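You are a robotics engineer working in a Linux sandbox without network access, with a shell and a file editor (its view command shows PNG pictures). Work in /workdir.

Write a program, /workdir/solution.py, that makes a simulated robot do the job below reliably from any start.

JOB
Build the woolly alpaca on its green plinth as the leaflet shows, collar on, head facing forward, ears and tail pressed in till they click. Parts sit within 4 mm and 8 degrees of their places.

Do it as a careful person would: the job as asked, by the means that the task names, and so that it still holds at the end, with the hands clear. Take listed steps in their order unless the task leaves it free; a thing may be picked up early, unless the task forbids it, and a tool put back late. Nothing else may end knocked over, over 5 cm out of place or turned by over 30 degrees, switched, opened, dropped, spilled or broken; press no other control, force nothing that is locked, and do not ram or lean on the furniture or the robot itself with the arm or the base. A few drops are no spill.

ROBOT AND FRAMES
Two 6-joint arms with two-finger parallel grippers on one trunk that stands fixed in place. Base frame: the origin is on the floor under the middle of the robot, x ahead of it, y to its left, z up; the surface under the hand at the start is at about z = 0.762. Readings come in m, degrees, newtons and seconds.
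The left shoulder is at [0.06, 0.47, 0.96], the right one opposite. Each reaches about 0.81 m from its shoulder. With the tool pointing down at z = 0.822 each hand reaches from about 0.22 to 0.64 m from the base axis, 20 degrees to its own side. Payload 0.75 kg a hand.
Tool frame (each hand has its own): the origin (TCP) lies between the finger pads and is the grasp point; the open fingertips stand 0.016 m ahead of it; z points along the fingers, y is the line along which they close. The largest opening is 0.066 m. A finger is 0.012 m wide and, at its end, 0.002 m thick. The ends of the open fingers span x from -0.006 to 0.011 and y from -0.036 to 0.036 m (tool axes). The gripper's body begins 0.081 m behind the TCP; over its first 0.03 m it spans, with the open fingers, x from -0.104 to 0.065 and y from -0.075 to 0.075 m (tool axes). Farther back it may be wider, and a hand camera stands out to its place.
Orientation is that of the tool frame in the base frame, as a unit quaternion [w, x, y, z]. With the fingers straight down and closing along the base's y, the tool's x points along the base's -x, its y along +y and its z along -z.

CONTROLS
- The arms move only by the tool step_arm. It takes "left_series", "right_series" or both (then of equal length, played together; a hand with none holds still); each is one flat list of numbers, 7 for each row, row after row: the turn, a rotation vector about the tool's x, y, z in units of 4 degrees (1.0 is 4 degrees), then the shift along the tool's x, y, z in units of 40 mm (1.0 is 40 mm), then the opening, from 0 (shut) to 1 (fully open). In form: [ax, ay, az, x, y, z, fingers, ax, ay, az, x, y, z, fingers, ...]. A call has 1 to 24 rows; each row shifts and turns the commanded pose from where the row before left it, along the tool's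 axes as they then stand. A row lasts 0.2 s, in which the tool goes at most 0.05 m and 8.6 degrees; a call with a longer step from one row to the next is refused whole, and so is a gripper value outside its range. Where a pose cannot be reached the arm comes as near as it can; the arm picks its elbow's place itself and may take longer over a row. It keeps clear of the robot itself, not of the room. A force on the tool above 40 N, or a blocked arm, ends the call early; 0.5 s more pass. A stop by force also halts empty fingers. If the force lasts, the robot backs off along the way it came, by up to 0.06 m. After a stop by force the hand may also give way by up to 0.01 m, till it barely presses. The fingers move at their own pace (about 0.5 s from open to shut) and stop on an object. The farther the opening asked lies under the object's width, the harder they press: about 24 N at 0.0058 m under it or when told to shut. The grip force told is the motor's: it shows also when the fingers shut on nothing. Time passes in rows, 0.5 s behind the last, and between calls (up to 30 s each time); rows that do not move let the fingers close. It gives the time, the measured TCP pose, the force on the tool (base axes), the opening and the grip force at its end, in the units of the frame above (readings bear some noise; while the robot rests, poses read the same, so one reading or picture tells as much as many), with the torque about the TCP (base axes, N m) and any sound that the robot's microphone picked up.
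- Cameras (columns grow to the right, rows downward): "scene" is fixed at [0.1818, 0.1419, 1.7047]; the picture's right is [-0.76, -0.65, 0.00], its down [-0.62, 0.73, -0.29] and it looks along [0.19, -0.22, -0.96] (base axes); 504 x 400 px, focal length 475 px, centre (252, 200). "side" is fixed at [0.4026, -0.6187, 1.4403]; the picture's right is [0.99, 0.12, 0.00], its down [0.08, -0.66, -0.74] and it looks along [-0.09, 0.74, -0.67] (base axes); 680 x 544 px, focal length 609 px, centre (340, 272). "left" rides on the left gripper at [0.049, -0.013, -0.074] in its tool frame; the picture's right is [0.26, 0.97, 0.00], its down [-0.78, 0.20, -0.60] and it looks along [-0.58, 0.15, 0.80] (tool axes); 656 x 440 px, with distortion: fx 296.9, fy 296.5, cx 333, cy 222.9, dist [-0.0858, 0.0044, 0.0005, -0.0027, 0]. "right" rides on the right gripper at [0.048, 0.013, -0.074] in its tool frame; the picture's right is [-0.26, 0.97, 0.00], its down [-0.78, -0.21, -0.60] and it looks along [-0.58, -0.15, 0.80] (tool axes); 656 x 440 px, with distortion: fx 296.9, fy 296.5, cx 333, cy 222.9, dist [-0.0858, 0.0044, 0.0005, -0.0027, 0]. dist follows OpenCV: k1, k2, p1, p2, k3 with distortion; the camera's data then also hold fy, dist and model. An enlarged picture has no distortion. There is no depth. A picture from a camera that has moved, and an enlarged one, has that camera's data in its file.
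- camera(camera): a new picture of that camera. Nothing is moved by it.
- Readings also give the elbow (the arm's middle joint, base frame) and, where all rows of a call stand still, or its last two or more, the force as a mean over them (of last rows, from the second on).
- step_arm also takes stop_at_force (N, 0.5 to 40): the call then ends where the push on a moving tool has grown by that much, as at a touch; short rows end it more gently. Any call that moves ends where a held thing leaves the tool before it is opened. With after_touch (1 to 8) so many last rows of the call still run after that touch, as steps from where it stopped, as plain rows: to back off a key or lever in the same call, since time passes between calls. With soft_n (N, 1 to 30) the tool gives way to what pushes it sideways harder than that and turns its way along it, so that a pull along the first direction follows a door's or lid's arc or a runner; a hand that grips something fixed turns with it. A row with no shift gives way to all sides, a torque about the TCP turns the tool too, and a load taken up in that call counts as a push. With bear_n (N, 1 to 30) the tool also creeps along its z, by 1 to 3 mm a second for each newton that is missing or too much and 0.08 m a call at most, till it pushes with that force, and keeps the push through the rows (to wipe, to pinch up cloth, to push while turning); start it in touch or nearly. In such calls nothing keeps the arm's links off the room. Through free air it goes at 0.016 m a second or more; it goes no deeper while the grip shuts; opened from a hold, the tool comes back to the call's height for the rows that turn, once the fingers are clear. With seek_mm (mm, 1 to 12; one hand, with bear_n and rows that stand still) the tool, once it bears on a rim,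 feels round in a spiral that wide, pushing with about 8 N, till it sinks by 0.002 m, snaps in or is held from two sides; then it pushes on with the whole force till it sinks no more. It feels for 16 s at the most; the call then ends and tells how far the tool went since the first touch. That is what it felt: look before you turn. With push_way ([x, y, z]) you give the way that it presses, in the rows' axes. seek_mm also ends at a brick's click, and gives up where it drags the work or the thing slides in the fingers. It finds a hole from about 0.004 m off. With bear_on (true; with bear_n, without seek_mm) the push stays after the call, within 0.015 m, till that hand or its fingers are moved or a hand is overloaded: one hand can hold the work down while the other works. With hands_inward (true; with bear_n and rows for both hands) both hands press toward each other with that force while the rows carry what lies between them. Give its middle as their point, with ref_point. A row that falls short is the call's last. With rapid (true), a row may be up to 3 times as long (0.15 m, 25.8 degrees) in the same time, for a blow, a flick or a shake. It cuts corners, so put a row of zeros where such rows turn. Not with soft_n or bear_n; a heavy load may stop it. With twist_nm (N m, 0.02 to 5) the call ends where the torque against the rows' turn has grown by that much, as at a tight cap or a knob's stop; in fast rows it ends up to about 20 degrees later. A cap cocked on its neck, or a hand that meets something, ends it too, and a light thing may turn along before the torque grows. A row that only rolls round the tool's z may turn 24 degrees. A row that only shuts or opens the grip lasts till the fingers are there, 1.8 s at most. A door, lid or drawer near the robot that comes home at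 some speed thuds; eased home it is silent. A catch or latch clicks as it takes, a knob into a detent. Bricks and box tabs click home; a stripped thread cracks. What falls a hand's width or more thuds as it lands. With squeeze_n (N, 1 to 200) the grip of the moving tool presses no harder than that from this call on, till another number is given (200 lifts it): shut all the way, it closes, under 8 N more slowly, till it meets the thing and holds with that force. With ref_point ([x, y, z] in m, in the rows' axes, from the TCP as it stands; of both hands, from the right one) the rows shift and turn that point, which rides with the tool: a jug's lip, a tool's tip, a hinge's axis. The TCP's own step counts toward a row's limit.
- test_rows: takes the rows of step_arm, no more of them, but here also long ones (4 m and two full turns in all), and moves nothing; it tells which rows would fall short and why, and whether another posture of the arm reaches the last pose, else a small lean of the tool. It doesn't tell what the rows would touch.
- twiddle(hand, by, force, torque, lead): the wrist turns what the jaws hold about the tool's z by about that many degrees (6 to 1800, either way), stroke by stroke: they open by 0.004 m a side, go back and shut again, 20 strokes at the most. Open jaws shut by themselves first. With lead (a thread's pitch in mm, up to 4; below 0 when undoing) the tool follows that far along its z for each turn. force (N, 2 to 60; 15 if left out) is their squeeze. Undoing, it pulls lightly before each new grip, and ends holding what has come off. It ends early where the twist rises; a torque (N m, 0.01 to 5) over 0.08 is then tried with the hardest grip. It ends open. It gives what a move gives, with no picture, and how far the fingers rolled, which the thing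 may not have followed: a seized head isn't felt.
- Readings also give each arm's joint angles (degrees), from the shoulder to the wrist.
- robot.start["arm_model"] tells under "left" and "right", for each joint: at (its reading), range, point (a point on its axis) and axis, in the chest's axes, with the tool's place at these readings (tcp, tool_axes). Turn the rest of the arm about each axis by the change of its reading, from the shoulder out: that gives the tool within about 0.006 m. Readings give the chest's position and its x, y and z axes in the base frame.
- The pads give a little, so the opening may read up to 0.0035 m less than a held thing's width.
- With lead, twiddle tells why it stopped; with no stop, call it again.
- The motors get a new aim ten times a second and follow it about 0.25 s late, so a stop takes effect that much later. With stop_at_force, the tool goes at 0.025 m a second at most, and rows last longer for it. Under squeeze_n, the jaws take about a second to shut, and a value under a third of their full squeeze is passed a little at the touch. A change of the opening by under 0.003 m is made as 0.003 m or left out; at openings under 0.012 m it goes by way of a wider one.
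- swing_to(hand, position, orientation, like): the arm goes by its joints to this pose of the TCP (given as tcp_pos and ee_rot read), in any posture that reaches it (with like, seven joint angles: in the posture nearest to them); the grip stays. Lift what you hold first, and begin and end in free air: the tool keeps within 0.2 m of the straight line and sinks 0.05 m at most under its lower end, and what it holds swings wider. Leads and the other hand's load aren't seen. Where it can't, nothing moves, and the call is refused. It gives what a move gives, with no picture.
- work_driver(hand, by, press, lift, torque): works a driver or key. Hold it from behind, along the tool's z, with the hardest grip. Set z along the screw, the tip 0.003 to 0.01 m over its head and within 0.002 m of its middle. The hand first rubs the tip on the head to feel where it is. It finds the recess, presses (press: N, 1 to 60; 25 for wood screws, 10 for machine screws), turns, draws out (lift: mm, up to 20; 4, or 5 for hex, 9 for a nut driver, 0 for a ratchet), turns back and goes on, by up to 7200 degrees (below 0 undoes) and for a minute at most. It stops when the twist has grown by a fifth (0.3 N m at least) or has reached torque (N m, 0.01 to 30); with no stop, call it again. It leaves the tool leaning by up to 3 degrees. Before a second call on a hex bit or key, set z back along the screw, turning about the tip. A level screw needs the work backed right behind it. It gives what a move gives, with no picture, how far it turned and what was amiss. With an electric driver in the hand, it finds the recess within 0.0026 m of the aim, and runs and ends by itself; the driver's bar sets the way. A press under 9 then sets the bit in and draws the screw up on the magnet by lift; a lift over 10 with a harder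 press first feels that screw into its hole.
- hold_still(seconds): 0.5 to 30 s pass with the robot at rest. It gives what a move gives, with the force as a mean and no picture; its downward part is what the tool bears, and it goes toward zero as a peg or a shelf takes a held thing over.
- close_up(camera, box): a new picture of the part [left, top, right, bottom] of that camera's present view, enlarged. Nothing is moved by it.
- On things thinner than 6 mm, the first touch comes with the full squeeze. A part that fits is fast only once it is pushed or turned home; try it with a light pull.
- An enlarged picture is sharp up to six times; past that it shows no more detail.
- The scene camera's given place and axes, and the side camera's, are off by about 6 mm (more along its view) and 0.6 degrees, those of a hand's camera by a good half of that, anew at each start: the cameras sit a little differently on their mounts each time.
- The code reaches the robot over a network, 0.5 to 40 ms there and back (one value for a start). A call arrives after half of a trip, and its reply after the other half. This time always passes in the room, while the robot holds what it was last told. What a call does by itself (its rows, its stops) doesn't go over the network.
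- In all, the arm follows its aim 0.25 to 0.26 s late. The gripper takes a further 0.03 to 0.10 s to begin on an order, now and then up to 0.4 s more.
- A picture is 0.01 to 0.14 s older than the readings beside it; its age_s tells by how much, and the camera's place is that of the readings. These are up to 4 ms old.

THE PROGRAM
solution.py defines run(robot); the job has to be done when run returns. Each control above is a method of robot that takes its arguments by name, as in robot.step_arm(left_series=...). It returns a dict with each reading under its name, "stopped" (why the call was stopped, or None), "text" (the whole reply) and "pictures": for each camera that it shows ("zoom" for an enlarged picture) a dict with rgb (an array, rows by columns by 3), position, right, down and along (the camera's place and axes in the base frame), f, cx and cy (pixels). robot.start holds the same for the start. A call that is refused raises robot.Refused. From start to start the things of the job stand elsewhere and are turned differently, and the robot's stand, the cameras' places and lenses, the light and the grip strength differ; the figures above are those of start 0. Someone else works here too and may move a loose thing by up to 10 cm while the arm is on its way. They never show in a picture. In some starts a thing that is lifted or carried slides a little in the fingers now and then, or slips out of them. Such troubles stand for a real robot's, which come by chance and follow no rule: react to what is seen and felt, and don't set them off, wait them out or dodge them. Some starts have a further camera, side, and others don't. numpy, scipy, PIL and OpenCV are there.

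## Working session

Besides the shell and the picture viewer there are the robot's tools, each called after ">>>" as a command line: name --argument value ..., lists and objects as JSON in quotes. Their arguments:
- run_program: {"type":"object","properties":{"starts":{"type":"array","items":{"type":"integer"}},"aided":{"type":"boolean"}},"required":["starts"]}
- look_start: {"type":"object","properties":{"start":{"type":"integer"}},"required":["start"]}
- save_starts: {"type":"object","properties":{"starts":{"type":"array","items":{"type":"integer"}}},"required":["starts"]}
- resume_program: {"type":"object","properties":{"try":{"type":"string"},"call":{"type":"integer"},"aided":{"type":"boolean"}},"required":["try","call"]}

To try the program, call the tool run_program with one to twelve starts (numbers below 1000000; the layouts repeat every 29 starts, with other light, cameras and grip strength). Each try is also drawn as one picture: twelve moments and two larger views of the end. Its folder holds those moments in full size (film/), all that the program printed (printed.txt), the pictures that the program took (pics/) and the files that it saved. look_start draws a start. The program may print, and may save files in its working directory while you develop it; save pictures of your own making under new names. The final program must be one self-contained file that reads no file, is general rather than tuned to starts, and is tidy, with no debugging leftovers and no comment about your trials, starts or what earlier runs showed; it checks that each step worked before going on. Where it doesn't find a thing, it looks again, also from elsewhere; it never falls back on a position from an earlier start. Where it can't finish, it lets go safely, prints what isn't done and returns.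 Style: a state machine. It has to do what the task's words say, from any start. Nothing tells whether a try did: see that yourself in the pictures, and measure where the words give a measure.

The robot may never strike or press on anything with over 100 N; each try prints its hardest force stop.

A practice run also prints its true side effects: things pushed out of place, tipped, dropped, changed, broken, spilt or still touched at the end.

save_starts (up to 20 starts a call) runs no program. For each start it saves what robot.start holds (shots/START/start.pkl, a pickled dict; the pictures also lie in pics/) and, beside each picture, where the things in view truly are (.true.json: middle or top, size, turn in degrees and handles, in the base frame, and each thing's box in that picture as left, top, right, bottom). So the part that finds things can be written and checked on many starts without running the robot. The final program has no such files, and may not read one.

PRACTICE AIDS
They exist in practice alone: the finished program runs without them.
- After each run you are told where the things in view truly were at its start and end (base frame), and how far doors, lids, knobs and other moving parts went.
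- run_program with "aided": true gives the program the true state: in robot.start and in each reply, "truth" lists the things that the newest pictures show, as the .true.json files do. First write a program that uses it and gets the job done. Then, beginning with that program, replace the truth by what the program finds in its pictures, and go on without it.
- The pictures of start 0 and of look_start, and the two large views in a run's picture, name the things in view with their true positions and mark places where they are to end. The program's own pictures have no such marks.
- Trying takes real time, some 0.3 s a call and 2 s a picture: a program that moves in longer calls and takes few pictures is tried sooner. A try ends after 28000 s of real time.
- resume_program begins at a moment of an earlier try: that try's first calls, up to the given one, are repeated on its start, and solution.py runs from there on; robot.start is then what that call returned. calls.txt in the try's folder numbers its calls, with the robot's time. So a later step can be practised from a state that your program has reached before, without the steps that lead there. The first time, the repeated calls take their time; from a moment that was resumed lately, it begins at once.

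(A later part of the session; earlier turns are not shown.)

```bash
cd /workdir && cat src/e_plan.py src/f_search.py
```

```text
# ----------------------------------------------------------------------------------------------
# Planning: grasps, ways through the air, and places to watch from
# ----------------------------------------------------------------------------------------------

STAND = Frame("stand", shape=Shape().boxes((700, 90, 188, -620, 620), (838, 90, 188, -620, 620)))
ROOM = 0.03
TIP_CORNERS = np.array([(x, y, 16.0) for x in (-1.5, 8.7) for y in (-1, 1)]) * MM
TILTS = np.arange(-105, 106, 7.5) * DEG

Hold = namedtuple("Hold", "pose grip width")
Grasp = namedtuple("Grasp", "arm hold opening angles hover")
Setting = namedtuple("Setting", "seat turn opening angles hover")
TABLE = Frame("table")


@lru_cache(maxsize=64)
def hand_points(palm, opening):
    """Points on a hand (tool frame), and the room that each wants around it."""
    parts = [(palm.cloud(15), 7 * MM)]
    for side, (tip, root) in FINGER_SHAPES.items():
        offset = np.array([0, side * opening / 2, 0])
        parts += [(tip.cloud(4.5) + offset, 0.0), (root.cloud(10) + offset, 2.5 * MM)]
    return np.vstack([p for p, _ in parts]), np.concatenate([np.full(len(p), room) for p, room in parts])


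def clearance(arm, angles, opening, solids, load=None, tips=True):
    """The room left around the arm at these readings; load is points of a held part in the tool frame."""
    points, wanted = hand_points(arm.tool.shape, round(opening, 3))
    if load is not None:
        points, wanted = np.vstack([points, load]), np.concatenate([wanted, np.zeros(len(load))])
    _, fore, tool, _ = arm.linkage.links(angles + arm.linkage.errors)
    forearm = apply(arm.shoulder.local @ fore, FOREARM_SHAPE.cloud(35))
    points = np.vstack([apply(arm.shoulder.local @ tool @ arm.tool.local, points), forearm])
    wanted = np.concatenate([wanted, np.full(len(forearm), 10 * MM)])
    height = points[:, 2] - TABLE_Z - wanted
    if not tips:
        height = height[wanted > 0]
    return min((solids.distances(points, ROOM + 10 * MM) - wanted).min(), height.min(), ROOM)


def posture_cost(angles):
    """Grows toward the stretched arm, the straight wrist and the far-rolled forearm."""
    _, _, elbow, roll, pitch, spin = np.abs(angles) / DEG
    if elbow < 23 or pitch < 9 or spin > 168:
        return math.inf
    return (max(50 - elbow, 0) / 20) ** 2 + (max(28 - pitch, 0) / 13) ** 2 + (roll / 75) ** 2 + 0.3 * (spin / 180) ** 2


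def best_posture(arm, T):
    return min(((posture_cost(q), q) for q in arm.postures(T)), key=lambda pair: pair[0], default=(math.inf, None))


def crowding(room):
    return math.inf if room < 0.6 * MM else 3 * max(1 - room / (7 * MM), 0) ** 2


def way_up(arm, T, angles, opening, solids, least, load=None):
    """The least room on the way straight up from T, and the readings where the hand is well clear."""
    room, hover = ROOM, None
    for rise in np.arange(0, least + 0.065, 0.011):
        angles = arm.posture_near(shifted(T, rise * UP), angles)
        if angles is None or angles[2] < 17 * DEG:
            break
        here = clearance(arm, angles, opening, solids, load if rise >= least else None, tips=rise > 0)
        room = min(room, here)
        if room < 0.6 * MM:
            break
        if rise >= least:
            hover = angles
            if here > 14 * MM:
                break
    return (room, hover) if hover is not None else (0.0, None)


def seat_pose(seat, turn=0.0):
    return seat.base.world @ seat.local @ pose(rot_z(turn))


def lowest_tip(T, width):
    """How high above the table the lower of the fingertips is, opened around something that wide."""
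    return apply(T, TIP_CORNERS * (1, (width / 2 + 5), 1))[:, 2].min() - TABLE_Z


def make_hold(place, R, grip, width, depth):
    """The hold, with the tool turned by R, of a part that is at the place; None if the table is in its way."""
    grip, downward = np.array(grip) * MM, -(place[:3, :3] @ R)[2, 2]
    spare = lowest_tip(place @ pose(R, grip - R @ FINGERTIP), width) - 1.5 * MM
    depth = min(depth * MM, spare / max(downward, 0.05))
    if depth < 2 * MM or downward < -0.1:
        return None
    return Hold(pose(R, grip - R @ (FINGERTIP - (0.12 * depth, 0, depth))), grip, width)


def tilt_cost(handling, tilt):
    return ((abs(tilt) / DEG - handling.tilt) / 30) ** 2 + min(max(-tilt / (20 * DEG), 0), 1.5)


def usual_holds(part):
    """The holds in which a part is set into the alpaca: cost, a key for those that are alike there, and hold."""
    handling, upward = HANDLING[part.name], part.world[2, :3]
    spins = [(k * 2 * math.pi / handling.spins, 0.0) for k in range(handling.spins)]
    if handling.spins > 4 and abs(upward[2]) < 0.8:
        spins = [(heading(upward) + side + lean * DEG, (lean / 12) ** 2)
                 for side in (0, math.pi) for lean in (0, 10, -10, 20, -20, 30, -30)]
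    for (spin, lean_cost), tilt in itertools.product(spins, TILTS):
        hold = make_hold(part.world, rot_z(spin) @ rot_y(-tilt) @ DOWN, handling.grip, handling.width, handling.depth)
        if hold:
            yield tilt_cost(handling, tilt) + lean_cost, (tilt, spin * (handling.turns <= 4)), hold


def moving_holds(part):
    """The holds in which a part can be moved about on the table, likewise."""
    R = part.world[:3, :3]
    found = [(0.3 * cost + max(1 + (R @ hold.pose[:3, 2])[2], 0), hold) for cost, _, hold in usual_holds(part)]
    for (grip, width, line), side in itertools.product(OTHER_PINCHES.get(part.name, ()), (1, -1)):
        closing = side * np.array(line, float)
        down = unit((R[2] @ closing) * closing - R[2])
        if abs(R[2] @ closing) < 0.3:
            for tilt in np.arange(-50, 51, 10) * DEG:
                turned = np.c_[cross(closing, down), closing, down] @ rot_y(tilt)
                found.append((2.5 + tilt ** 2, make_hold(part.world, turned, grip, width, HANDLING[part.name].depth)))
    return [(cost, key, hold) for key, (cost, hold) in enumerate(found) if hold]


class Planner:
    """Weighs the ways to take one part and set it into a seat, among things that stand still."""

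    def __init__(self, part, things, arms):
        self.part, self.handling, self.arms = part, HANDLING[part.name], arms
        self.give = 2.5 * MM * UP * any(arm.held is part for arm in arms)
        self.others, self.grasps = [t for t in things if t is not part], {}
        self.around, self.all = Solids(self.others + [STAND]), Solids(self.others + [STAND, part])

    def try_grasp(self, arm, hold, angles):
        best, T = (math.inf, None), self.part.world @ hold.pose
        for gap in (11, 7, 4.5, 2.5):
            opening, floor = min((hold.width + 2 * gap) * MM, FULL_OPENING), crowding(gap * MM) + 0.02 * (11 - gap)
            if floor >= best[0]:
                break
            room, hover = way_up(arm, T, angles, opening, self.all, 0.03)
            if max(crowding(room), floor) < best[0]:
                best = max(crowding(room), floor), Grasp(arm, hold, opening, angles, hover)
        return best

    def try_setting(self, arm, hold, seat, turn, angles):
        best, T = (math.inf, None), shifted(seat_pose(seat, turn) @ hold.pose, self.give)
        load = apply(inverse(hold.pose), self.part.shape.cloud(6))
        least = 0.02 if seat.base is TABLE else (self.handling.travel + 8) * MM
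        for gap in (5, 2.5):
            opening = min((hold.width + 2 * gap) * MM, FULL_OPENING)
            room, hover = way_up(arm, T, angles, opening, self.around, least, load)
            cost = crowding(room) + 0.15 * (5 - gap)
            if cost < best[0]:
                best = cost, Setting(seat, turn, opening, angles, hover)
            if room > 5 * MM:
                break
        return best

    def turns(self, arm, hold, seats):
        """The reachable ways to have the part in a seat, with their postures' costs."""
        found = []
        for seat, turn in itertools.product(seats, np.arange(self.handling.turns) * 2 * math.pi / self.handling.turns):
            T = shifted(seat_pose(seat, turn) @ hold.pose, self.give)
            cost, angles = best_posture(arm, T)
            if cost < 8 and lowest_tip(T, hold.width) > 0:
                found.append((cost, seat, turn, angles))
        return sorted(found, key=lambda option: option[0])

    def setting(self, arm, hold, seats, limit=math.inf):
        """The cost and the best setting of the part held so."""
        best = limit, None
        for cost, seat, turn, angles in self.turns(arm, hold, seats):
            if cost >= best[0]:
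                break
            extra, setting = self.try_setting(arm, hold, seat, turn, angles)
            if cost + extra < best[0]:
                best = cost + extra, setting
        return best

    def reachable(self, holds):
        """The holds that an arm reaches, cheapest first."""
        found = []
        for (wish, key, hold), arm in itertools.product(holds, self.arms):
            cost, angles = best_posture(arm, self.part.world @ hold.pose)
            if cost < 8:
                found.append((0.6 * cost + wish, arm, key, hold, angles))
        return sorted(found, key=lambda option: option[0])

    def plan(self, holds, seats, limit):
        """The cost, grasp and setting of the best way; the last two are None if none is under the limit."""
        best, least = (limit, None, None), {}
        for cost, arm, key, hold, angles in holds:
            if cost + least.get((arm, key), 0) >= best[0]:
                continue
            if (arm, id(hold)) not in self.grasps:
                self.grasps[arm, id(hold)] = self.try_grasp(arm, hold, angles)
            extra, grasp = self.grasps[arm, id(hold)]
            if cost + extra + least.get((arm, key), 0) < best[0]:
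                least[arm, key], setting = self.setting(arm, hold, seats, best[0] - cost - extra)
                if setting:
                    best = cost + extra + least[arm, key], grasp, setting
        return best

    def direct(self, seats, limit=12.0):
        self.grasps = {}
        return self.plan(self.reachable(usual_holds(self.part)), seats, limit)

    def suitable(self, seats):
        """The holds that suit a seat wherever the part lies now: cost, arm and hold."""
        found, handling = [], self.handling
        for arm, tilt in itertools.product(self.arms, TILTS[::2]):
            for spin in (0, math.pi):
                hold = make_hold(pose(p=2 * UP), rot_z(spin) @ rot_y(-tilt) @ DOWN, *handling[:2], handling.depth)
                if hold and (spin == 0 or handling.turns == 1):
                    cost = tilt_cost(handling, tilt)
                    cost += self.setting(arm, hold, seats, 8 - cost)[0]
                if hold and cost < 7.99:
                    found.append((cost, arm, hold))
        return found

    def put_down(self, arm, hold, spots):
        """A setting on the table for the part as it is held, in its usual rest if that can be."""
        for roll, pitch, _ in RESTS[self.part.name]:
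            seats = [Seat("table", TABLE, resting(self.part, roll, pitch, yaw * DEG, spot))
                     for _, spot in spots for yaw in range(0, 360, 30)]
            for k in range(0, len(seats), 12):
                setting = self.setting(arm, hold, seats[k:k + 12], 8)[1]
                if setting:
                    return setting
        return None

    def onward(self, place, suitable):
        """The cost of taking the part on from the place in one of the suitable holds."""
        planner = Planner(Frame(self.part.name, place, shape=self.part.shape), self.others, self.arms)
        ways, best = [], math.inf
        for wish, arm, hold in suitable:
            lowered = make_hold(place, hold.pose[:3, :3], *self.handling[:2], self.handling.depth)
            if lowered and (place @ hold.pose)[2, 2] < -0.65:
                cost, angles = best_posture(arm, place @ lowered.pose)
                ways.append((wish + 0.6 * cost, arm, lowered, angles))
        for cost, arm, hold, angles in sorted(ways, key=lambda way: way[0])[:6]:
            if cost < min(best, 8):
                best = min(best, cost + planner.try_grasp(arm, hold, angles)[0])
        return best

    def detour(self, seats, spots):
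        """The best way to set the part down at one of the spots, so that it can go on to a seat from there."""
        suitable, stops = self.suitable(seats), []
        for (spot_cost, spot), yaw in itertools.product(spots, np.arange(0, 360, 15) * DEG):
            place = resting(self.part, *RESTS[self.part.name][0][:2], yaw, spot)
            stops.append((spot_cost + (self.onward(place, suitable) if seats else 0), Seat("table", TABLE, place)))
        self.grasps = {}
        holds, best = self.reachable(moving_holds(self.part)), (16.0, None, None)
        for onward, seat in sorted(stops, key=lambda pair: pair[0])[:60]:
            if 1.5 * onward < best[0] - 0.7:
                cost, grasp, setting = self.plan(holds, [seat], best[0] - 0.7 - 1.5 * onward)
                best = (cost + 1.5 * onward, grasp, setting) if grasp else best
        return best


def way_room(arm, path, solids, load):
    """By how much the path has more room than it should: 2 cm, or less where it nears a tight end."""
    dense = np.vstack([np.linspace(a, b, 2 + int(np.abs((b - a) * (1, 1, 1, 0.4, 0.5, 0.25)).max() / (2.5 * DEG)))
                       for a, b in zip(path, path[1:])])
    places = np.array([arm.pose_at(q)[:3, 3] for q in dense])
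    gone = np.concatenate([[0], np.cumsum(np.linalg.norm(np.diff(places, axis=0), axis=1))])
    first, last = (clearance(arm, q, arm.width, solids, load) for q in (path[0], path[-1]))
    wanted = np.minimum(np.minimum(first + 0.12 * gone, last + 0.12 * (gone[-1] - gone)) - 2.5 * MM, 0.02)
    worst = ROOM
    for angles, need in zip(dense, wanted):
        worst = min(worst, clearance(arm, angles, arm.width, solids, load) - need)
        if worst < -0.025:
            break
    return worst


def find_way(arm, goal, solids, load=None):
    """A path of readings to the goal, over things if need be, and its spare room."""
    start, middle = arm.angles, (arm.angles + goal) / 2
    paths = [[goal]]
    for shoulder, elbow, waist in ((-5, 2, 0), (-11, 7, 0), (-18, 15, 0), (-16, 4, 0), (-28, 26, 0), (-28, 12, 0),
                                   (-30, 30, -15), (-42, 38, -8), (-50, 36, -20)):
        lift = np.radians([waist, shoulder, elbow, 0, 0, 0])
        vias = ([middle], [0.8 * start + 0.2 * goal], [0.2 * start + 0.8 * goal], [start, goal])
        paths += [[np.clip(q + lift, LOWEST + 0.1, HIGHEST - 0.1) for q in via] + [goal] for via in vias]
    best = None, -math.inf
    for path in paths:
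        room = way_room(arm, [start] + path, solids, load)
        if room > best[1]:
            best = path, room
        if room >= 0:
            break
    return best


def viewing_pose(arm, target, bearing, elevation, distance, roll=0.0):
    """The tool's pose that has the target in the clear part of its camera's picture, seen along the bearing."""
    sight = rot_z(bearing) @ rot_y(elevation) @ np.array([1.0, 0, 0])
    frame = rot_z(bearing) @ rot_y(elevation - math.pi / 2) @ DOWN @ rot_z(roll)
    mount = arm.camera.local
    R = frame @ rot_between(mount[:3, :3] @ unit((0, -0.36, 1)), UP)
    return pose(R, target - distance * sight - R @ mount[:3, 3])


# ----------------------------------------------------------------------------------------------
# Searching pictures for things
# ----------------------------------------------------------------------------------------------

AREA = np.array([(0.17, -0.34), (0.72, 0.38)])
CELL = 0.15
SMALL, ROUND = ("ear", "tail"), ("ear", "tail", "leg", "collar")
FLAT = ("plinth", "leg rack", "parts rack", "collar")


def without_spin(thing, covariance):
    """The covariance, less the turn of a round part about its own axis, which no picture shows."""
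    axis = np.concatenate([np.zeros(3), thing.local[:3, 2]]) * (thing.name in ROUND)
    keep = np.eye(6) - np.outer(axis, axis)
    return keep @ covariance @ keep


def raised(part):
    """How much higher an ear or the tail lies than it would on the bare table."""
    return apply(part.world, hub(part))[2] - TABLE_Z - HANDLING[part.name].width / 2 * MM


def rest_doubt(thing, shift):
    """The uncertainty of a thing that has been seen at rest, to about shift millimetres."""
    pivot = thing.local[:3, :3] @ hub(thing)
    if thing.name in SMALL:
        return without_spin(thing, spread((shift, shift, 0.4 if raised(thing) < 1.5 * MM else 2), 9, pivot))
    if thing.local[2, 2] > 0.99:
        return spread((shift, shift, 0.15), (0.1, 0.1, 15 if thing.name == "neck" else 4), pivot)
    roll = np.concatenate([np.zeros(3), thing.local[:3, 2]]) * 25 * DEG * (thing.name == "neck")
    return spread((shift, shift, 0.8), (1.5, 1.5, 5), pivot) + np.outer(roll, roll)


def lift_clear(thing, solids, eye):
    """Draws a part toward the eye till its bulk lies on the solids, not in them; gives that twist."""
    largest = max(piece.radius for piece in thing.shape.pieces)
    bulk = apply(thing.world, [piece.centre + 0.7 * (corner - piece.centre) for piece in thing.shape.pieces
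                               if piece.radius > 0.9 * largest for corner in piece.facets[::4, 0]])
    rises = np.outer(np.arange(0, 0.04, 0.002), unit(eye - bulk.mean(0)))
    rise = rises[np.argmax([solids.distances(bulk + rise, MM).min() > 0 for rise in rises])]
    thing.local = shifted(thing.local, rise)
    return np.concatenate([rise, np.zeros(3)])


def silhouette(shot, things, margin):
    """At half size, where the things are in the shot, with a margin of pixels."""
    mask = np.zeros(shot.tint_maps.shape[1:], np.uint8)
    for thing in things:
        for piece in thing.shape.pieces:
            pixels, depth = shot.project(apply(thing.world, piece.facets.reshape(-1, 3)))
            if (depth > 0.01).all():
                cv2.fillConvexPoly(mask, cv2.convexHull(np.clip(pixels / 2, -9999, 9999).astype(np.int32)), 1)
    return cv2.dilate(mask, np.ones((2 * margin + 1,) * 2)) > 0


def outline_in(shot, thing, solids, *sampling):
    """The direction bins and the pixels of the thing's edges in the shot."""
    T, samples = thing.world, edge_samples(shot, thing, solids, *sampling)
    pixels, _, normals = shot.normals(apply(T, samples.points), samples.tangents @ T[:3, :3].T)
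    return direction_bins(normals), pixels


class Search:
    """Slides the outline of a thing, with all that it carries, over what other things leave free of a shot."""

    def __init__(self, shot, family, others):
        self.shot, self.family, self.thing = shot, family, family[0]
        flat = [t for t in others if t.name in FLAT and self.thing.name in HANDLING]
        free = ~(silhouette(shot, [t for t in others if t not in flat], 1)
                 | silhouette(shot, [t for t in others if t.name == "clutter"], 9))
        self.edges, self.tints = shot.edge_maps * free, shot.tint_maps * free
        for thing in flat:
            for k, (x, y) in zip(*outline_in(shot, thing, Solids(others), 3, 900, 8)):
                self.edges[[k - 1, k, k - 7], int(y / 2) - 2:int(y / 2) + 3, int(x / 2) - 2:int(x / 2) + 3] = 0
        self.half = int(CELL * shot.focal / 4) + 2
        self.radius = np.linalg.norm(self.thing.shape.corners - hub(self.thing), axis=1).max()

    def merits(self, half, solids, most, margin):
        """How well edges and tints suit the thing for each shift by up to half (at half size)."""
        span = (-half, -half), (half, half)
        outlines = [outline_in(self.shot, thing, solids, 5, most if thing is self.thing else most // 6, margin)
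                    for thing in self.family]
        merit = slide(self.edges, *(np.concatenate(v) for v in zip(*outlines)), *span)
        points = np.vstack([apply(t.world, t.shape.swatches) for t in self.family])
        seen = self.shot.shows(points, margin) & ~solids.hide(points, self.shot.camera.world[:3, 3])
        if not seen.any():
            return merit, np.ones_like(merit)
        tints = np.concatenate([t.shape.tints for t in self.family])[seen]
        return merit, np.clip(2.5 * slide(self.tints, tints, self.shot.project(points[seen])[0], *span) - 0.4, 0.03, 1)

    def spots(self):
        """Places on the table, one for each cell of the shot that has edges and tints to offer."""
        step = 4 * self.half - 8
        for x in np.arange(step / 2, self.shot.size[0] + step / 2, step):
            for y in np.arange(step / 2, self.shot.size[1] + step / 2, step):
                spot = self.shot.on_level((x, y), TABLE_Z)[0]
                reach = self.half + int(0.3 * self.radius * self.shot.focal / norm(spot - self.shot.camera.world[:3, 3]))
                rows, columns = (slice(max(int(v / 2) - reach, 0), int(v / 2) + reach) for v in (y, x))
                if ((spot[:2] > AREA[0] - 0.07).all() and (spot[:2] < AREA[1] + 0.07).all()
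                        and np.count_nonzero(self.edges[:, rows, columns] > 90) > 25
                        and all(np.count_nonzero(self.tints[k, rows, columns]) > 25
                                for k in set(self.thing.shape.tints))):
                    yield spot

    def best_shift(self, guess):
        """The merit and the pose of the best place near the guess."""
        self.thing.local, shot = guess, self.shot
        edges, tints = self.merits(self.half, Solids(self.family), 60, -math.inf)
        _, merit, _, where = cv2.minMaxLoc(edges * tints)
        centre = apply(guess, hub(self.thing))
        moved = shot.on_level(shot.project(centre)[0] + 2 * (np.array(where) - self.half), centre[2])[0]
        return merit, shifted(guess, moved - centre)

    def guesses(self, rests, count, spots=None):
        """The most promising poses that differ from each other, and whether each is an unusual rest."""
        found = []
        for spot in self.spots() if spots is None else spots:
            for k, (roll, pitch, period) in enumerate(rests):
                low, high = (-40, 40) if self.thing.name == "leaflet" else (0, period)
                for yaw in np.arange(low * DEG, high * DEG, 7 * MM / self.radius):
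                    merit, T = self.best_shift(resting(self.thing, roll, pitch, yaw, spot))
                    found.append((merit * (0.9 if k else 1), T, k > 0))
        corners, kept = self.thing.shape.cloud(20), []
        for _, T, unusual in sorted(found, key=lambda option: -option[0]):
            if len(kept) < count and all(np.abs(apply(T - K, corners)).max() > 7 * MM for K, _ in kept):
                kept.append((T, unusual))
        return kept


def find_clutter(shot, known):
    """Blocks over what the shot doesn't show, and over large pale patches that no known thing accounts for."""
    level, table = TABLE_Z + 0.045, np.zeros(shot.tint_maps.shape[1:], np.uint8)
    corners = [(x, y, level) for x, y in ((0.19, -0.3), (0.8, -0.3), (0.8, 0.6), (0.19, 0.6))]
    cv2.fillConvexPoly(table, (shot.project(corners)[0] / 2).astype(np.int32), 1)
    pale = table * (shot.tint_maps[WHITE] > 0) * ~silhouette(shot, known, 12)
    pale = cv2.morphologyEx(pale, cv2.MORPH_OPEN, np.ones((9, 9)))
    beside_wood = cv2.blur(shot.tint_maps[WOOD], (25, 25)) > 40
    patches = [2 * cv2.approxPolyDP(cv2.convexHull(contour), 3, True)
               for contour in cv2.findContours(pale, cv2.RETR_EXTERNAL, cv2.CHAIN_APPROX_NONE)[0]
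               if beside_wood[contour[:, 0, 1], contour[:, 0, 0]].mean() > 0.15]
    for span in ((-0.3, 0.01), (0.99, 1.3)):
        strip = np.array([(span[0], -0.3), (span[1], -0.3), (span[1], 1.3), (span[0], 1.3)])
        patches += [strip * shot.size, strip[:, ::-1] * shot.size]
    blocks = []
    for rim in (shot.on_level(patch, level) for patch in patches):
        if len(rim) > 2 and cv2.contourArea(np.float32(rim[:, :2])) > 0.002:
            blocks.append(Frame("clutter", shape=Shape()))
            blocks[-1].shape.pieces.append(convex_piece(np.vstack([rim + 0.012 * UP, rim - 0.045 * UP])))
    return blocks
```

```bash
cd /workdir && cat src/c_parts.py src/d_arm.py
```

```text
# ----------------------------------------------------------------------------------------------
# The kit. Each part's origin lies on the face that it sits on, z up, x toward the alpaca's nose.
# ----------------------------------------------------------------------------------------------

LEG_HOLES = [(x, y, 22.0) for x in (40.0, -40.0) for y in (13.0, -13.0)]
RACK_HOLES = [(x, y, 24.0) for x in (24.0, -24.0) for y in (27.0, -27.0)]
EAR_HOLES = [(-5.0, y, 32.0) for y in (9.5, -9.5)]
NECK_HOLE, TAIL_HOLE = (40.0, 0.0, 44.0), (-46.0, 0.0, 44.0)
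LEG_LENGTH, NECK_LENGTH = 55.0, 56.0

# The leaflet's steps: the part, what it goes onto, and where.
STEPS = [("leg", "plinth", LEG_HOLES), ("body", "plinth", [(0, 0, 22 + LEG_LENGTH)]), ("tail", "body", [TAIL_HOLE]),
         ("neck", "body", [NECK_HOLE]), ("collar", "body", [NECK_HOLE]), ("head", "neck", [(0, 0, NECK_LENGTH)]),
         ("ear", "head", EAR_HOLES)]
Seat = namedtuple("Seat", "name base local")


def seats_on(name, base, holes):
    """The seats for a kind of part. The body fits its legs either way round."""
    return [Seat(name, base, pose(rot_z(turn), np.array(hole) * MM))
            for hole in holes for turn in ((0, math.pi) if name == "body" else (0,))]


def slab(half_x, half_y, radius, height):
    return Shape().solid([(z, half_x - 0.25, half_y - 0.25, radius) for z in (0.25, height - 0.25)], creases=(1,))


def plinth_shape():
    shape = slab(75, 42, 13.8, 22)
    for place in LEG_HOLES:
        shape.hole(*place, 4.1, 0.9)
    return shape.paint(GREEN, [(x, y, 22) for x in (-64, 0, 64) for y in (-32, 0, 32)])


def parts_rack_shape():
    shape = slab(45, 50, 4.2, 24)
    for place, half in zip(RACK_HOLES, (3.3, 2.9, 6.4, 2.9)):
        shape.hole(*place, half, 1.1, square=half > 6)
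    return shape


def leg_shape():
    return (Shape().solid([(-15, 2.4), (-13, 4), (0, 4)], unseen=(2,))
            .solid([(0, 7.25), (11, 7.25)], creases=(1,))
            .solid([(11, 6.85), (LEG_LENGTH, 6.85)], creases=(1,), unseen=(0,))
            .solid([(LEG_LENGTH, 4), (63.5, 4), (65.5, 2.4)], unseen=(0,))
            .paint(WOOD, circle(6.9, 25, 4) + circle(6.9, 45, 4)))


def body_shape():
    band = pose(rot_y(math.pi / 2), (0, 0, 22))
    return (Shape().solid([(z, 59.8, 21.7, 11) for z in (0.3, 43.8)], creases=(1,), unseen=(0,), tolerance=0.2)
            .solid([(z, 62, 23.9, 12.5) for z in (1.5, 40.5)], cue=HUE_EDGE, tolerance=0.7)
            .solid([(x, 24.2, 25.2, 4) for x in (-27.5, 17.5)], band, cue=HUE_EDGE, tolerance=0.7)
            .hole(*NECK_HOLE, 6.15, 0.9, square=True).hole(*TAIL_HOLE, 3.05, 0.9)
            .paint(WHITE, [(x, y, z) for x in (-20, 10) for y, z in ((0, 46.5), (25.5, 22), (-25.5, 22), (0, -2.5))])
            .paint(WOOD, [(x, y, z) for x in (-36, 26) for y in (-12, 12) for z in (0, 44)]))


def neck_shape():
    return (Shape().solid([(z, 5.8, 5.8, 0) for z in (-14, 0)], unseen=(1,), tolerance=0.15)
            .solid([(0, 11), (NECK_LENGTH, 11)], creases=(1,))
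            .solid([(3, 12.05), (54, 12.05)], cue=HUE_EDGE, tolerance=0.5)
            .solid([(z, 5.8, 5.8, 0) for z in (NECK_LENGTH, 68)], creases=(1,), tolerance=0.15)
            .paint(WHITE, circle(12.2, 28)).paint(WOOD, [(0, 0, 68.2), (0, 0, -14.2)]))


def head_shape():
    skull = [(z, 18 - d, 17 - d, 6.8 - d) for z, d in ((0, 0.6), (1.5, 0), (30.3, 0), (31.7, 0.5))]
    muzzle = [(z, 10.5 - d, 10 - d, 5.2 - d) for z, d in ((0, 2.5), (1, 1), (3.5, 0), (16, 0), (18.5, 1), (19.5, 2.5))]
    shape = Shape().solid(skull, creases=(3,), tolerance=0.3).solid(muzzle, pose(p=(26.5, 0, 0)), tolerance=0.4)
    for place in EAR_HOLES:
        shape.hole(*place, 2.55, 0.8)
    return shape.paint(WHITE, circle(6, 32, 2) + circle(12, 32, 2) + circle(12, 0, 4) + circle(18, 22, 4)[1:])


def ear_shape():
    return (Shape().solid([(-10, 1.7), (-9.2, 2.45), (0, 2.45)], unseen=(2,))
            .solid([(0, 4.5), (6, 5.95), (12, 6.2), (18, 5.5), (24, 4), (30, 1)], creases=(0,))
            .paint(WOOD, circle(6, 6, 5) + circle(5.6, 18, 5)))


def tail_shape():
    pompom = [(15.4 - 12.3 * math.cos(a), 12.3 * math.sin(a)) for a in np.linspace(0.15, math.pi - 0.15, 10)]
    return (Shape().solid([(-12, 2.2), (-11.2, 2.95), (0, 2.95)], unseen=(2,))
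            .solid([(0, 5.2), (5, 5.2)], creases=(0,), unseen=(1,))
            .solid(pompom, cue=HUE_EDGE, tolerance=0.9)
            .paint(WHITE, circle(12.4, 15.4) + circle(8.8, 24.2, 5) + circle(8.8, 6.6, 5)))


def collar_shape():
    shape = Shape().solid([(0, 17.2), (1.3, 18.4), (9.7, 18.4), (11, 17.2)], cue=HUE_EDGE, tolerance=0.3)
    rim = ring_points([(10.6, 12.8)], 8, None)[0]
    top = np.broadcast_to(UP, rim.shape)
    shape.add_edges(rim, np.roll(rim, -1, axis=0), top, top, True, ANY_EDGE, 0.4)
    shape.pieces = []
    for k in range(6):
        shape.block([(z, 2.2, 8, 0) for z in (0.5, 10.5)], pose(rot_z(k * math.pi / 3)) @ pose(p=(14.2, 0, 0)))
    return shape.paint(RED, circle(15, 11))


def leaflet_shape():
    """The leaning sheet; its origin is the middle of its front foot, x away from the reader."""
    shape = Shape()
    for low in np.arange(-210, 210, 105):
        shape.boxes((0, 0, 193, low, low + 105), (265, 149, 155, low, low + 105))
    rim = np.array([(34, 210, 60), (0, 210, 0), (0, -210, 0), (34, -210, 60)]) * MM
    face = np.broadcast_to(unit((-265, 0, 150)), (3, 3))
    shape.add_edges(rim[:-1], rim[1:], face, face, True, ANY_EDGE, 0.8)
    along = np.linspace(-200, 200, 9)
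    return shape.paint(WHITE, [(4, y, 8) for y in along]).paint(WOOD, [(-9, y, 0) for y in along])


SHAPES = {"plinth": plinth_shape(), "leg rack": slab(45, 50, 4.2, 24), "parts rack": parts_rack_shape(),
          "leg": leg_shape(), "body": body_shape(), "neck": neck_shape(), "head": head_shape(),
          "ear": ear_shape(), "tail": tail_shape(), "collar": collar_shape(), "leaflet": leaflet_shape()}


def hub(thing):
    """The point, in its own frame, that a thing is best told by and turned about."""
    return np.array(HANDLING[thing.name].grip) * MM if thing.name in HANDLING else np.zeros(3)


def resting(thing, roll, pitch, yaw, spot):
    """The thing's pose when it rests on the table with its hub over the spot."""
    R = rot_z(yaw) @ rot_y(pitch * DEG) @ rot_x(roll * DEG)
    return pose(R, (*(spot[:2] - (R @ hub(thing))[:2]), TABLE_Z - (thing.shape.corners @ R[2]).min()))


# How each thing can rest on the table, the usual way first: rolled about x and pitched about y by these degrees,
# and alike again after a turn of so many.
RESTS = {
    "leaflet": [(0, 0, 360)], "plinth": [(0, 0, 180)], "parts rack": [(0, 0, 360)], "leg rack": [(0, 0, 180)],
    "body": [(0, 0, 360), (90, 0, 360), (-90, 0, 360), (180, 0, 360)],
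    "head": [(0, 0, 360), (90, 0, 360), (-90, 0, 360), (180, 0, 360), (0, -90, 360)],
    "collar": [(0, 0, 1)], "neck": [(0, 0, 90), (0, 90, 360)], "leg": [(0, 90, 360)],
    "tail": [(0, 69, 360), (0, 105, 360), (0, 20, 360)], "ear": [(0, 90, 360), (0, 70, 360), (0, 110, 360)],
}

# How each part is handled (millimetres and degrees).
#   grip, width: where the fingers take it, and how wide it is there; spins: from how many sides they can;
#   depth: how far the fingertips reach past the grip; tilt: the best angle of the fingers to its axis;
#   turns: in how many ways it fits its seat; travel: how far it slides into its seat;
#   mouth: how far above its seat it has to be lined up; entry: the point that leads.
Handling = namedtuple("Handling", "grip width spins depth tilt turns travel mouth entry")
HANDLING = {
    "leg": Handling((0, 0, 40), 13.7, 24, 11, 45, 24, 15, 15, (0, 0, -15)),
    "body": Handling((0, 0, 31), 50.5, 2, 10, 15, 1, 10.5, 10.5, (0, 0, 0)),
    "tail": Handling((0, 0, 15), 24.6, 24, 9, 55, 24, 12, 12, (0, 0, -12)),
    "neck": Handling((0, 0, 36), 24.1, 24, 11, 45, 4, 14, 14, (0, 0, -14)),
    "collar": Handling((0, 0, 6), 38.0, 24, 6, 25, 24, 68, 60, (0, 0, 0)),
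    "head": Handling((2, 0, 19), 34.0, 2, 9, 25, 1, 12, 12, (0, 0, 0)),
    "ear": Handling((0, 0, 13), 12.4, 24, 6, 65, 24, 10, 10, (0, 0, -10)),
}

# Further ways to pinch a part, good enough to move it: the middle, the width and the line of closing.
OTHER_PINCHES = {
    "ear": [((0, 0, 10), 40.0, UP)],
    "tail": [((0, 0, 15), 24.6, rot_z(a * DEG) @ rot_y(b * DEG) @ UP) for a in range(0, 360, 30) for b in (45, 60, 75)],
    "head": [((9.5, 0, 11), 55.0, (1, 0, 0)), ((0, 0, 16), 32.0, UP)],
    "body": [((-5, 0, 22), 48.5, UP)],
}


# ----------------------------------------------------------------------------------------------
# The arms
# ----------------------------------------------------------------------------------------------

UPPER_ARM, FOREARM, WRIST_TO_TCP = np.array([0.05955, 0.0, 0.3]), 0.3, 0.1997
LOWEST = np.radians([-175, -104, 2, -175, -105, -175])
HIGHEST = np.radians([175, 70, 178, 175, 126, 175])
DOWN = np.diag([-1.0, 1.0, -1.0])
FULL_OPENING = 0.066
FINGERTIP = np.array([3.5, 0.0, 16.0]) * MM

STIFFNESS = np.array([60.0, 330.0, 220.0, 80.0, 100.0, 12.0])
UNMODELLED = spread(0.5, 0.13)


def finger_shapes(side):
    slices = [(16, -1.5, 8.7, 0, 1.6), (-30, -21.5, 17, 3.7, 24.5), (-47, -29, 28, 5, 27.5), (-69, -22, 16, 6, 26)]
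    slices = [(z, x0, x1, side * y0, side * y1) for z, x0, x1, y0, y1 in slices]
    return Shape().boxes(*slices[:2]), Shape().boxes(*slices[1:])


def palm_shape(side):
    blocks = [(-94, -69, -22, 16, -76, 76), (-200, -90, -36, 24, -30, 30), (-140, -92, -120, -66, -23, 23),
              (-140, -116, -66, -36, -20, 20), (-100, -78, 16, 62, 13 * side - 13, 13 * side + 13)]
    shape = Shape()
    for low, high, *span in blocks:
        shape.boxes((low, *span), (high, *span))
    return shape


FINGER_SHAPES = {side: finger_shapes(side) for side in (1, -1)}
FOREARM_SHAPE = Shape().boxes((-25, -25, 25, -38, 38), (150, -25, 25, -38, 38)).boxes(
    (150, -36, 36, -40, 40), (322, -36, 36, -40, 40))
UPPER_ARM_SHAPE = Shape().boxes((0, -25, 25, -50, 50), (310, -25, 70, -45, 45))


class Linkage(Frame):
    """From an arm's shoulder to its TCP. Its unknowns are the errors of the six joint readings."""

    def __init__(self, side, shoulder):
        super().__init__("linkage", parent=shoulder)
        self.side, self.reading, self.errors = side, np.zeros(6), np.zeros(6)

    def links(self, angles):
        """The upper arm's, forearm's and TCP's poses from the shoulder, and the joints' axes."""
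        a, b, c, d, e, f = angles
        upper = rot_z(self.side * a) @ rot_y(b)
        fore = upper @ rot_y(c)
        rolled = fore @ rot_z(self.side * d)
        tool = rolled @ rot_y(e) @ rot_z(self.side * f)
        elbow = upper @ UPPER_ARM
        tcp = elbow + FOREARM * fore[:, 2] + WRIST_TO_TCP * tool[:, 2]
        axes = self.side * UP, upper[:, 1], upper[:, 1], self.side * fore[:, 2], rolled[:, 1], self.side * tool[:, 2]
        return pose(upper), pose(rolled, elbow), pose(tool, tcp), np.array(axes)

    def tcp(self, angles):
        return self.links(angles)[2]

    def jacobian(self, angles):
        """The TCP's twist for each joint, in the shoulder's axes."""
        _, fore, tool, axes = self.links(angles)
        pivots = np.array([(0, 0, 0), (0, 0, 0), fore[:3, 3]] + [tool[:3, 3] - WRIST_TO_TCP * tool[:3, 2]] * 3)
        return np.vstack([np.cross(axes, tool[:3, 3] - pivots).T, axes.T])

    def solutions(self, T):
        """The joint angles, elbow up, that put the TCP at T from the shoulder."""
        wrist = T[:3, 3] - WRIST_TO_TCP * T[:3, 2]
        upper, kink = norm(UPPER_ARM), math.atan2(UPPER_ARM[0], UPPER_ARM[2])
        cosine = (wrist @ wrist - upper ** 2 - FOREARM ** 2) / (2 * upper * FOREARM)
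        if abs(cosine) > 1:
            return []
        bend, waist = math.acos(cosine), heading(wrist)
        lean = (math.atan2(math.hypot(wrist[0], wrist[1]), wrist[2]) - kink
                - math.atan2(FOREARM * math.sin(bend), upper + FOREARM * cosine))
        M = (rot_z(waist) @ rot_y(lean + bend + kink)).T @ T[:3, :3]
        pitch = math.atan2(math.hypot(M[0, 2], M[1, 2]), M[2, 2])
        return [np.array([self.side * waist, lean, bend + kink, self.side * math.atan2(k * M[1, 2], k * M[0, 2]),
                          k * pitch, self.side * math.atan2(k * M[2, 1], -k * M[2, 0])]) for k in (1, -1)]

    def state(self):
        return self.errors

    def displace(self, state, change):
        self.errors = state + change
        self.local = self.tcp(self.reading + self.errors)

    def change_from(self, state):
        return self.errors - state

    def lever(self, point):
        return super().lever(point) @ self.jacobian(self.reading + self.errors)


class Drive:
    """How the joints trail their commands: they sag under the arm's weight, and turn only once the command has
    crossed a slack that friction leaves. What the commands are truly off by is learnt from every free move."""

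    def __init__(self, linkage):
        self.linkage, self.trim = linkage, np.zeros(12)
        self.covariance = np.diag(np.radians([0] * 6 + [0.06] * 6 + [0.03, 0.1, 0.06, 0.03, 0.04, 0.03]) ** 2)
        self.command = None

    def lose_track(self, angles):
        self.command = angles - self.lag(angles)[0]
        self.covariance[:6] = self.covariance[:, :6] = 0
        self.covariance[:6, :6] = spread(5, 0.8, self.linkage.tcp(angles)[:3, 3])

    def lag(self, angles):
        """The joints' sag, and half their slack."""
        _, fore, tool, axes = self.linkage.links(angles)
        elbow, wrist = fore[:3, 3], tool[:3, 3] - WRIST_TO_TCP * tool[:3, 2]
        hand = wrist + 0.1 * tool[:3, 2]
        levers = elbow + wrist + hand, wrist + hand - 2 * elbow, hand - wrist, hand - wrist
        loads = np.array([0, *(cross(UP, lever) @ axis for lever, axis in zip(levers, axes[1:])), 0])
        sag = loads * (0, 0.89, 0.68, 4.6, 2.6, 0)
        slack = 0.117, max(0.315 + 0.45 * loads[1], 0.4), 0.39, 0.106, 0.175, 0.1
        return np.radians(sag) + self.trim[:6], np.maximum(np.radians(slack) + self.trim[6:], 0.03 * DEG)

    def lead(self, angles, ways):
        """The command under which joints that turn these ways (1, -1, or 0 for still) read these angles."""
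        sag, slack = self.lag(angles)
        return angles - sag + ways * slack

    def scatter(self, angles):
        """The covariance of what each move adds to the joints' aim by chance."""
        back = np.linalg.pinv(self.linkage.jacobian(angles), 0.01)
        return back @ spread(0.6, 0.13) @ back.T + np.diag(np.radians([0.05, 0.08, 0.1, 0.05, 0.05, 0.05]) ** 2)

    def best_step(self, angles, lever, wanted):
        """The joints' step that brings lever @ step nearest to what is wanted; joints left still add no scatter."""
        scatter, best = 0.6 * self.scatter(angles), (math.inf, None)
        for free in map(np.array, itertools.product((0, 1), repeat=6)):
            used = lever * free
            step = np.linalg.solve(used.T @ used + 1e-3 * np.eye(6), used.T @ wanted)
            cost = norm(used @ step - wanted) ** 2 + np.trace(used @ scatter @ used.T)
            best = min(best, (cost, step), key=lambda pair: pair[0])
        return best[1]

    def learn(self, angles, ways, travel):
        """Takes in where a free move, travel radians long, has ended, with the joints last turning these ways."""
        self.covariance[6:12, 6:12] += np.eye(6) * (0.01 * DEG) ** 2 * (1 + min(travel / DEG, 60))
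        sag, slack = self.lag(angles)
        behind = self.command + sag - angles
        ways = np.where((ways == 0) & (np.abs(behind) > slack), np.sign(behind), ways)
        offset = np.eye(6)
        offset[:3, 3:] = -skew(self.linkage.tcp(angles)[:3, 3])
        offset = np.linalg.pinv(self.linkage.jacobian(angles), 0.01) @ offset
        turned = ways != 0
        H, surprise = np.hstack([offset, np.eye(6), -np.diag(ways)])[turned], (ways * slack - behind)[turned]
        S = H @ self.covariance @ H.T + self.scatter(angles)[np.ix_(turned, turned)]
        S += np.diag(np.maximum(surprise ** 2 - 5 * np.diag(S), 0))
        gain = self.covariance @ H.T @ np.linalg.inv(S)
        self.covariance -= gain @ S @ gain.T
        self.command, self.trim = self.command + offset @ gain[:6] @ surprise, self.trim + gain[6:] @ surprise


class Halted(Exception):
    """A move was cut short, or there is no way to make it."""


def camera_pose(picture):
    left, _, right = np.linalg.svd(np.array([picture["right"], picture["down"], picture["along"]]).T)
    return pose(left @ right, picture["position"])


class Arm:
    """One arm: where it truly is, what it was told, and how to get it somewhere despite its friction."""

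    def __init__(self, robot, hand, belief):
        self.robot, self.hand, self.belief = robot, hand, belief
        side = 1 if hand == "right" else -1
        self.origin = np.array([0.06, -0.47 * side, 0.96])
        self.shoulder = Frame("shoulder", pose(p=self.origin))
        self.linkage = Linkage(side, self.shoulder)
        self.tool = Frame("tool", parent=self.linkage, shape=palm_shape(side))
        self.fingers = [Frame("finger", parent=self.tool, shape=s) for k in (1, -1) for s in FINGER_SHAPES[k]]
        self.upper = Frame("upper arm", parent=self.shoulder, shape=UPPER_ARM_SHAPE)
        self.fore = Frame("forearm", parent=self.shoulder, shape=FOREARM_SHAPE)
        self.limbs = [self.tool, self.upper, self.fore] + self.fingers
        belief.restart(self.shoulder, spread(2.5, (0.35, 0.35, 0.05)))
        belief.restart(self.linkage, np.diag(np.radians([1.2, 0.7, 0.7, 2.2, 1.4, 1.8]) ** 2))
        belief.restart(self.tool, UNMODELLED)
        self.width = self.opening = FULL_OPENING
        self.force, self.held, self.clicked = np.zeros(3), None, False
        self.read(robot.start)
        self.drive = Drive(self.linkage)
        self.drive.lose_track(self.angles)
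        self.lens = {k: v for k, v in robot.start["pictures"][hand].items() if k != "rgb"}
        self.size = robot.start["pictures"][hand]["rgb"].shape[1::-1]
        self.mount = inverse(self.told_pose(self.angles)) @ camera_pose(self.lens)
        self.camera = Frame(hand, self.mount, self.tool)
        along = np.concatenate([self.mount[:3, 2] * 5 * MM, np.zeros(3)])
        belief.restart(self.camera, spread(2.5, 0.4) + np.outer(along, along))

    @property
    def angles(self):
        return self.linkage.reading

    def told_pose(self, angles):
        return shifted(self.linkage.tcp(angles), self.origin)

    def pose_at(self, angles):
        """Where the tool truly is when the joints read these angles."""
        return self.shoulder.local @ self.linkage.tcp(angles + self.linkage.errors) @ self.tool.local

    def postures(self, T):
        """The readings, within the joints' ranges, that put the tool truly at T."""
        local = inverse(self.shoulder.local) @ T @ inverse(self.tool.local)
        found = [q - self.linkage.errors for q in self.linkage.solutions(local)]
        return [q for q in found if (q > LOWEST + 2.5 * DEG).all() and (q < HIGHEST - 2.5 * DEG).all()]

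    def posture_near(self, T, angles):
        """The readings for T that continue from the angles, or None."""
        found = [q for q in self.postures(T) if np.abs(q - angles).max() < 70 * DEG]
        return min(found, key=lambda q: norm(q - angles), default=None)

    def refine(self, angles, twist):
        """Rounded angles, made to agree with a finer reading of the TCP's position or pose."""
        jacobian = self.linkage.jacobian(angles)[:len(twist)]
        noise = np.diag(np.array([0.05 * MM] * 3 + [0.02 * DEG] * 3)[:len(twist)] / (0.05 * DEG)) ** 2
        return angles + jacobian.T @ np.linalg.solve(jacobian @ jacobian.T + noise, twist)

    def take_angles(self, angles):
        keep = math.exp(-norm(angles - self.angles) / (50 * DEG))
        self.belief.fade(self.tool, keep, (1.005 - keep ** 2) * UNMODELLED)
        self.tool.local = nudged(np.eye(4), keep * twist_between(np.eye(4), self.tool.local))
        self.set_angles(angles)

    def set_angles(self, angles):
        self.linkage.reading = angles
        self.linkage.displace(self.linkage.errors, 0)
        self.upper.local, self.fore.local = self.linkage.links(angles + self.linkage.errors)[:2]

    def read(self, reply):
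        angles = np.radians(np.delete(reply[self.hand + "_joint angles"], 2))
        self.take_angles(self.refine(angles, np.array(reply[self.hand + "_tcp_pos"]) - self.told_pose(angles)[:3, 3]))
        self.width, self.force = reply[self.hand + "_gripper_width"], np.array(reply[self.hand + "_ft_force"])
        self.clicked |= any(sound in str(reply.get("heard")) for sound in ("click", "snap"))
        for finger, side in zip(self.fingers, (1, 1, -1, -1)):
            finger.local = pose(p=(0, side * self.width / 2, 0))

    def read_picture(self, picture):
        told = camera_pose(picture) @ inverse(self.mount)
        self.take_angles(self.refine(self.angles, twist_between(self.told_pose(self.angles), told)))

    def send(self, commands):
        """Plays the joint commands, each in as few rows as it can take."""
        rows, reached = [], []
        for start, end in zip([self.drive.command] + commands, commands):
            twist = twist_between(self.linkage.tcp(start), self.linkage.tcp(end))
            steps = np.linspace(start, end, 2 + int(max(norm(twist[:3]) / 0.047, norm(twist[3:]) / (8.1 * DEG))))
            poses = [self.linkage.tcp(q) for q in steps]
            rows += [[*(rot_log(A[:3, :3].T @ B[:3, :3]) / (4 * DEG)), *(apply(inverse(A), B[:3, 3]) / 0.04),
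                      self.opening / FULL_OPENING] for A, B in zip(poses, poses[1:])]
            reached += list(steps[1:])
        for k in range(0, len(rows), 24):
            reply = self.robot.step_arm(**{self.hand + "_series": [float(v) for row in rows[k:k + 24] for v in row]})
            self.drive.command = reached[k:k + 24][-1]
            self.read(reply)
            if reply["stopped"]:
                self.drive.lose_track(self.angles)
                raise Halted(reply["stopped"])

    def pace(self, corners, speed):
        """Readings along the corners, speed metres apart at the most, easing off toward the end."""
        dense = np.vstack([np.linspace(a, b, 2 + int(np.abs(b - a).max() / (4 * DEG)))[:-1]
                           for a, b in zip(corners, corners[1:])] + [corners[-1]])
        poses = [self.linkage.tcp(q) for q in dense]
        twists = np.array([twist_between(A, B) for A, B in zip(poses, poses[1:])])
        effort = np.max([np.linalg.norm(twists[:, :3], axis=1) / speed,
                         np.linalg.norm(twists[:, 3:], axis=1) / (7.6 * DEG),
                         np.abs(np.diff(dense, axis=0)).max(1) / (10 * DEG)], axis=0)
        marks = np.concatenate([[0], np.cumsum(effort + 1e-9)])
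        steps = [0.0, 0.5] + [1.0] * max(math.ceil(marks[-1] - 1.4), 0) + [0.6, 0.3]
        when = np.cumsum(steps) * marks[-1] / sum(steps)
        return np.array([np.interp(when, marks, column) for column in dense.T]).T

    def follow(self, path, speed=0.044):
        """Goes through free air along the path of readings."""
        points = self.pace([self.angles] + path, speed)
        steps = np.diff(points, axis=0)
        ways = np.sign(steps) * (np.abs(steps) > 0.01 * DEG)
        self.send([self.drive.lead(points[0], 0.7 * ways[0])] + list(map(self.drive.lead, points[1:], ways)))
        steady = (ways[-1] == ways[-2]) & (np.abs(points[-1] - points[-3]) > 0.4 * DEG)
        self.drive.learn(self.angles, ways[-1] * steady, norm(points[-1] - points[0]))

    def line(self, shift, speed=0.03):
        """Carries the tool straight by the shift, as far as the arm reaches."""
        path, T = [self.angles], self.tool.world
        for share in np.linspace(0, 1, 2 + int(norm(shift) / 0.02))[1:]:
            angles = self.posture_near(shifted(T, share * shift), path[-1])
            if angles is None:
                break
            path.append(angles)
        self.follow(path, speed)

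    def grip(self, opening):
        self.opening = min(opening, FULL_OPENING)
        self.send([self.drive.command])

    def miss(self, goal, point):
        """The twist about the point (tool frame) that would take the tool to the goal."""
        return np.concatenate([apply(goal, point) - apply(self.tool.world, point),
                               twist_between(self.tool.world, goal)[3:]])

    def nudge(self, goal, point, push=None):
        """One short move of the point (tool frame) toward its place. Where it may touch something,
        push tells with how many newtons it is to press down besides."""
        before, miss = self.angles, self.miss(goal, point)
        jacobian = self.linkage.lever(apply(self.tool.world, point))
        weights = 1 / np.array([0.5 * MM, 0.5 * MM, 0.8 * MM, 0.6 * DEG, 0.6 * DEG, 0.8 * DEG])
        step = self.drive.best_step(before, weights[:, None] * jacobian, weights * miss)
        if norm(step) > 3 * DEG:
            target = self.posture_near(goal, before)
            if target is None:
                raise Halted("out of reach")
            step = target - before
        self.send([self.drive.lead(before + step, np.sign(step)) - (push or 0) * jacobian[2] / STIFFNESS])
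        if push is None:
            moved = self.angles - before
            self.drive.learn(self.angles, np.sign(moved) * (np.abs(moved) > 0.1 * DEG), norm(moved))

    def settle(self, goal, point, tolerance, stride=0.012, tries=8, push=None):
        """Brings the point (tool frame) to its place, sinking by at most stride a move; tells if it got there."""
        for _ in range(tries + int(max(-self.miss(goal, point)[2], 0) / stride)):
            miss = self.miss(goal, point)
            if norm(miss[:2]) < tolerance and abs(miss[2]) < 1.5 * tolerance and norm(miss[3:]) < 1.2 * DEG:
                return True
            sink = stride if norm(miss[:2]) < max(4 * tolerance, 3 * MM) else 0
            self.nudge(shifted(goal, max(-miss[2] - sink, 0) * UP), point, push)
            if min(sink, -miss[2]) > 7 * MM and self.miss(goal, point)[2] - miss[2] < 1.5 * MM:
                raise Halted("something is in the way")
        return norm(self.miss(goal, point)[:3]) < 2.5 * tolerance

    def rise(self, height, stride):
        """Draws the fingertips straight up in short moves, out of what they may touch."""
        start = self.tool.world
        for _ in range(3 + int(height / stride)):
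            risen = -self.miss(start, FINGERTIP)[2]
            if risen > height - MM:
                break
            self.nudge(shifted(start, min(risen + stride, height) * UP), FINGERTIP, 0)
```

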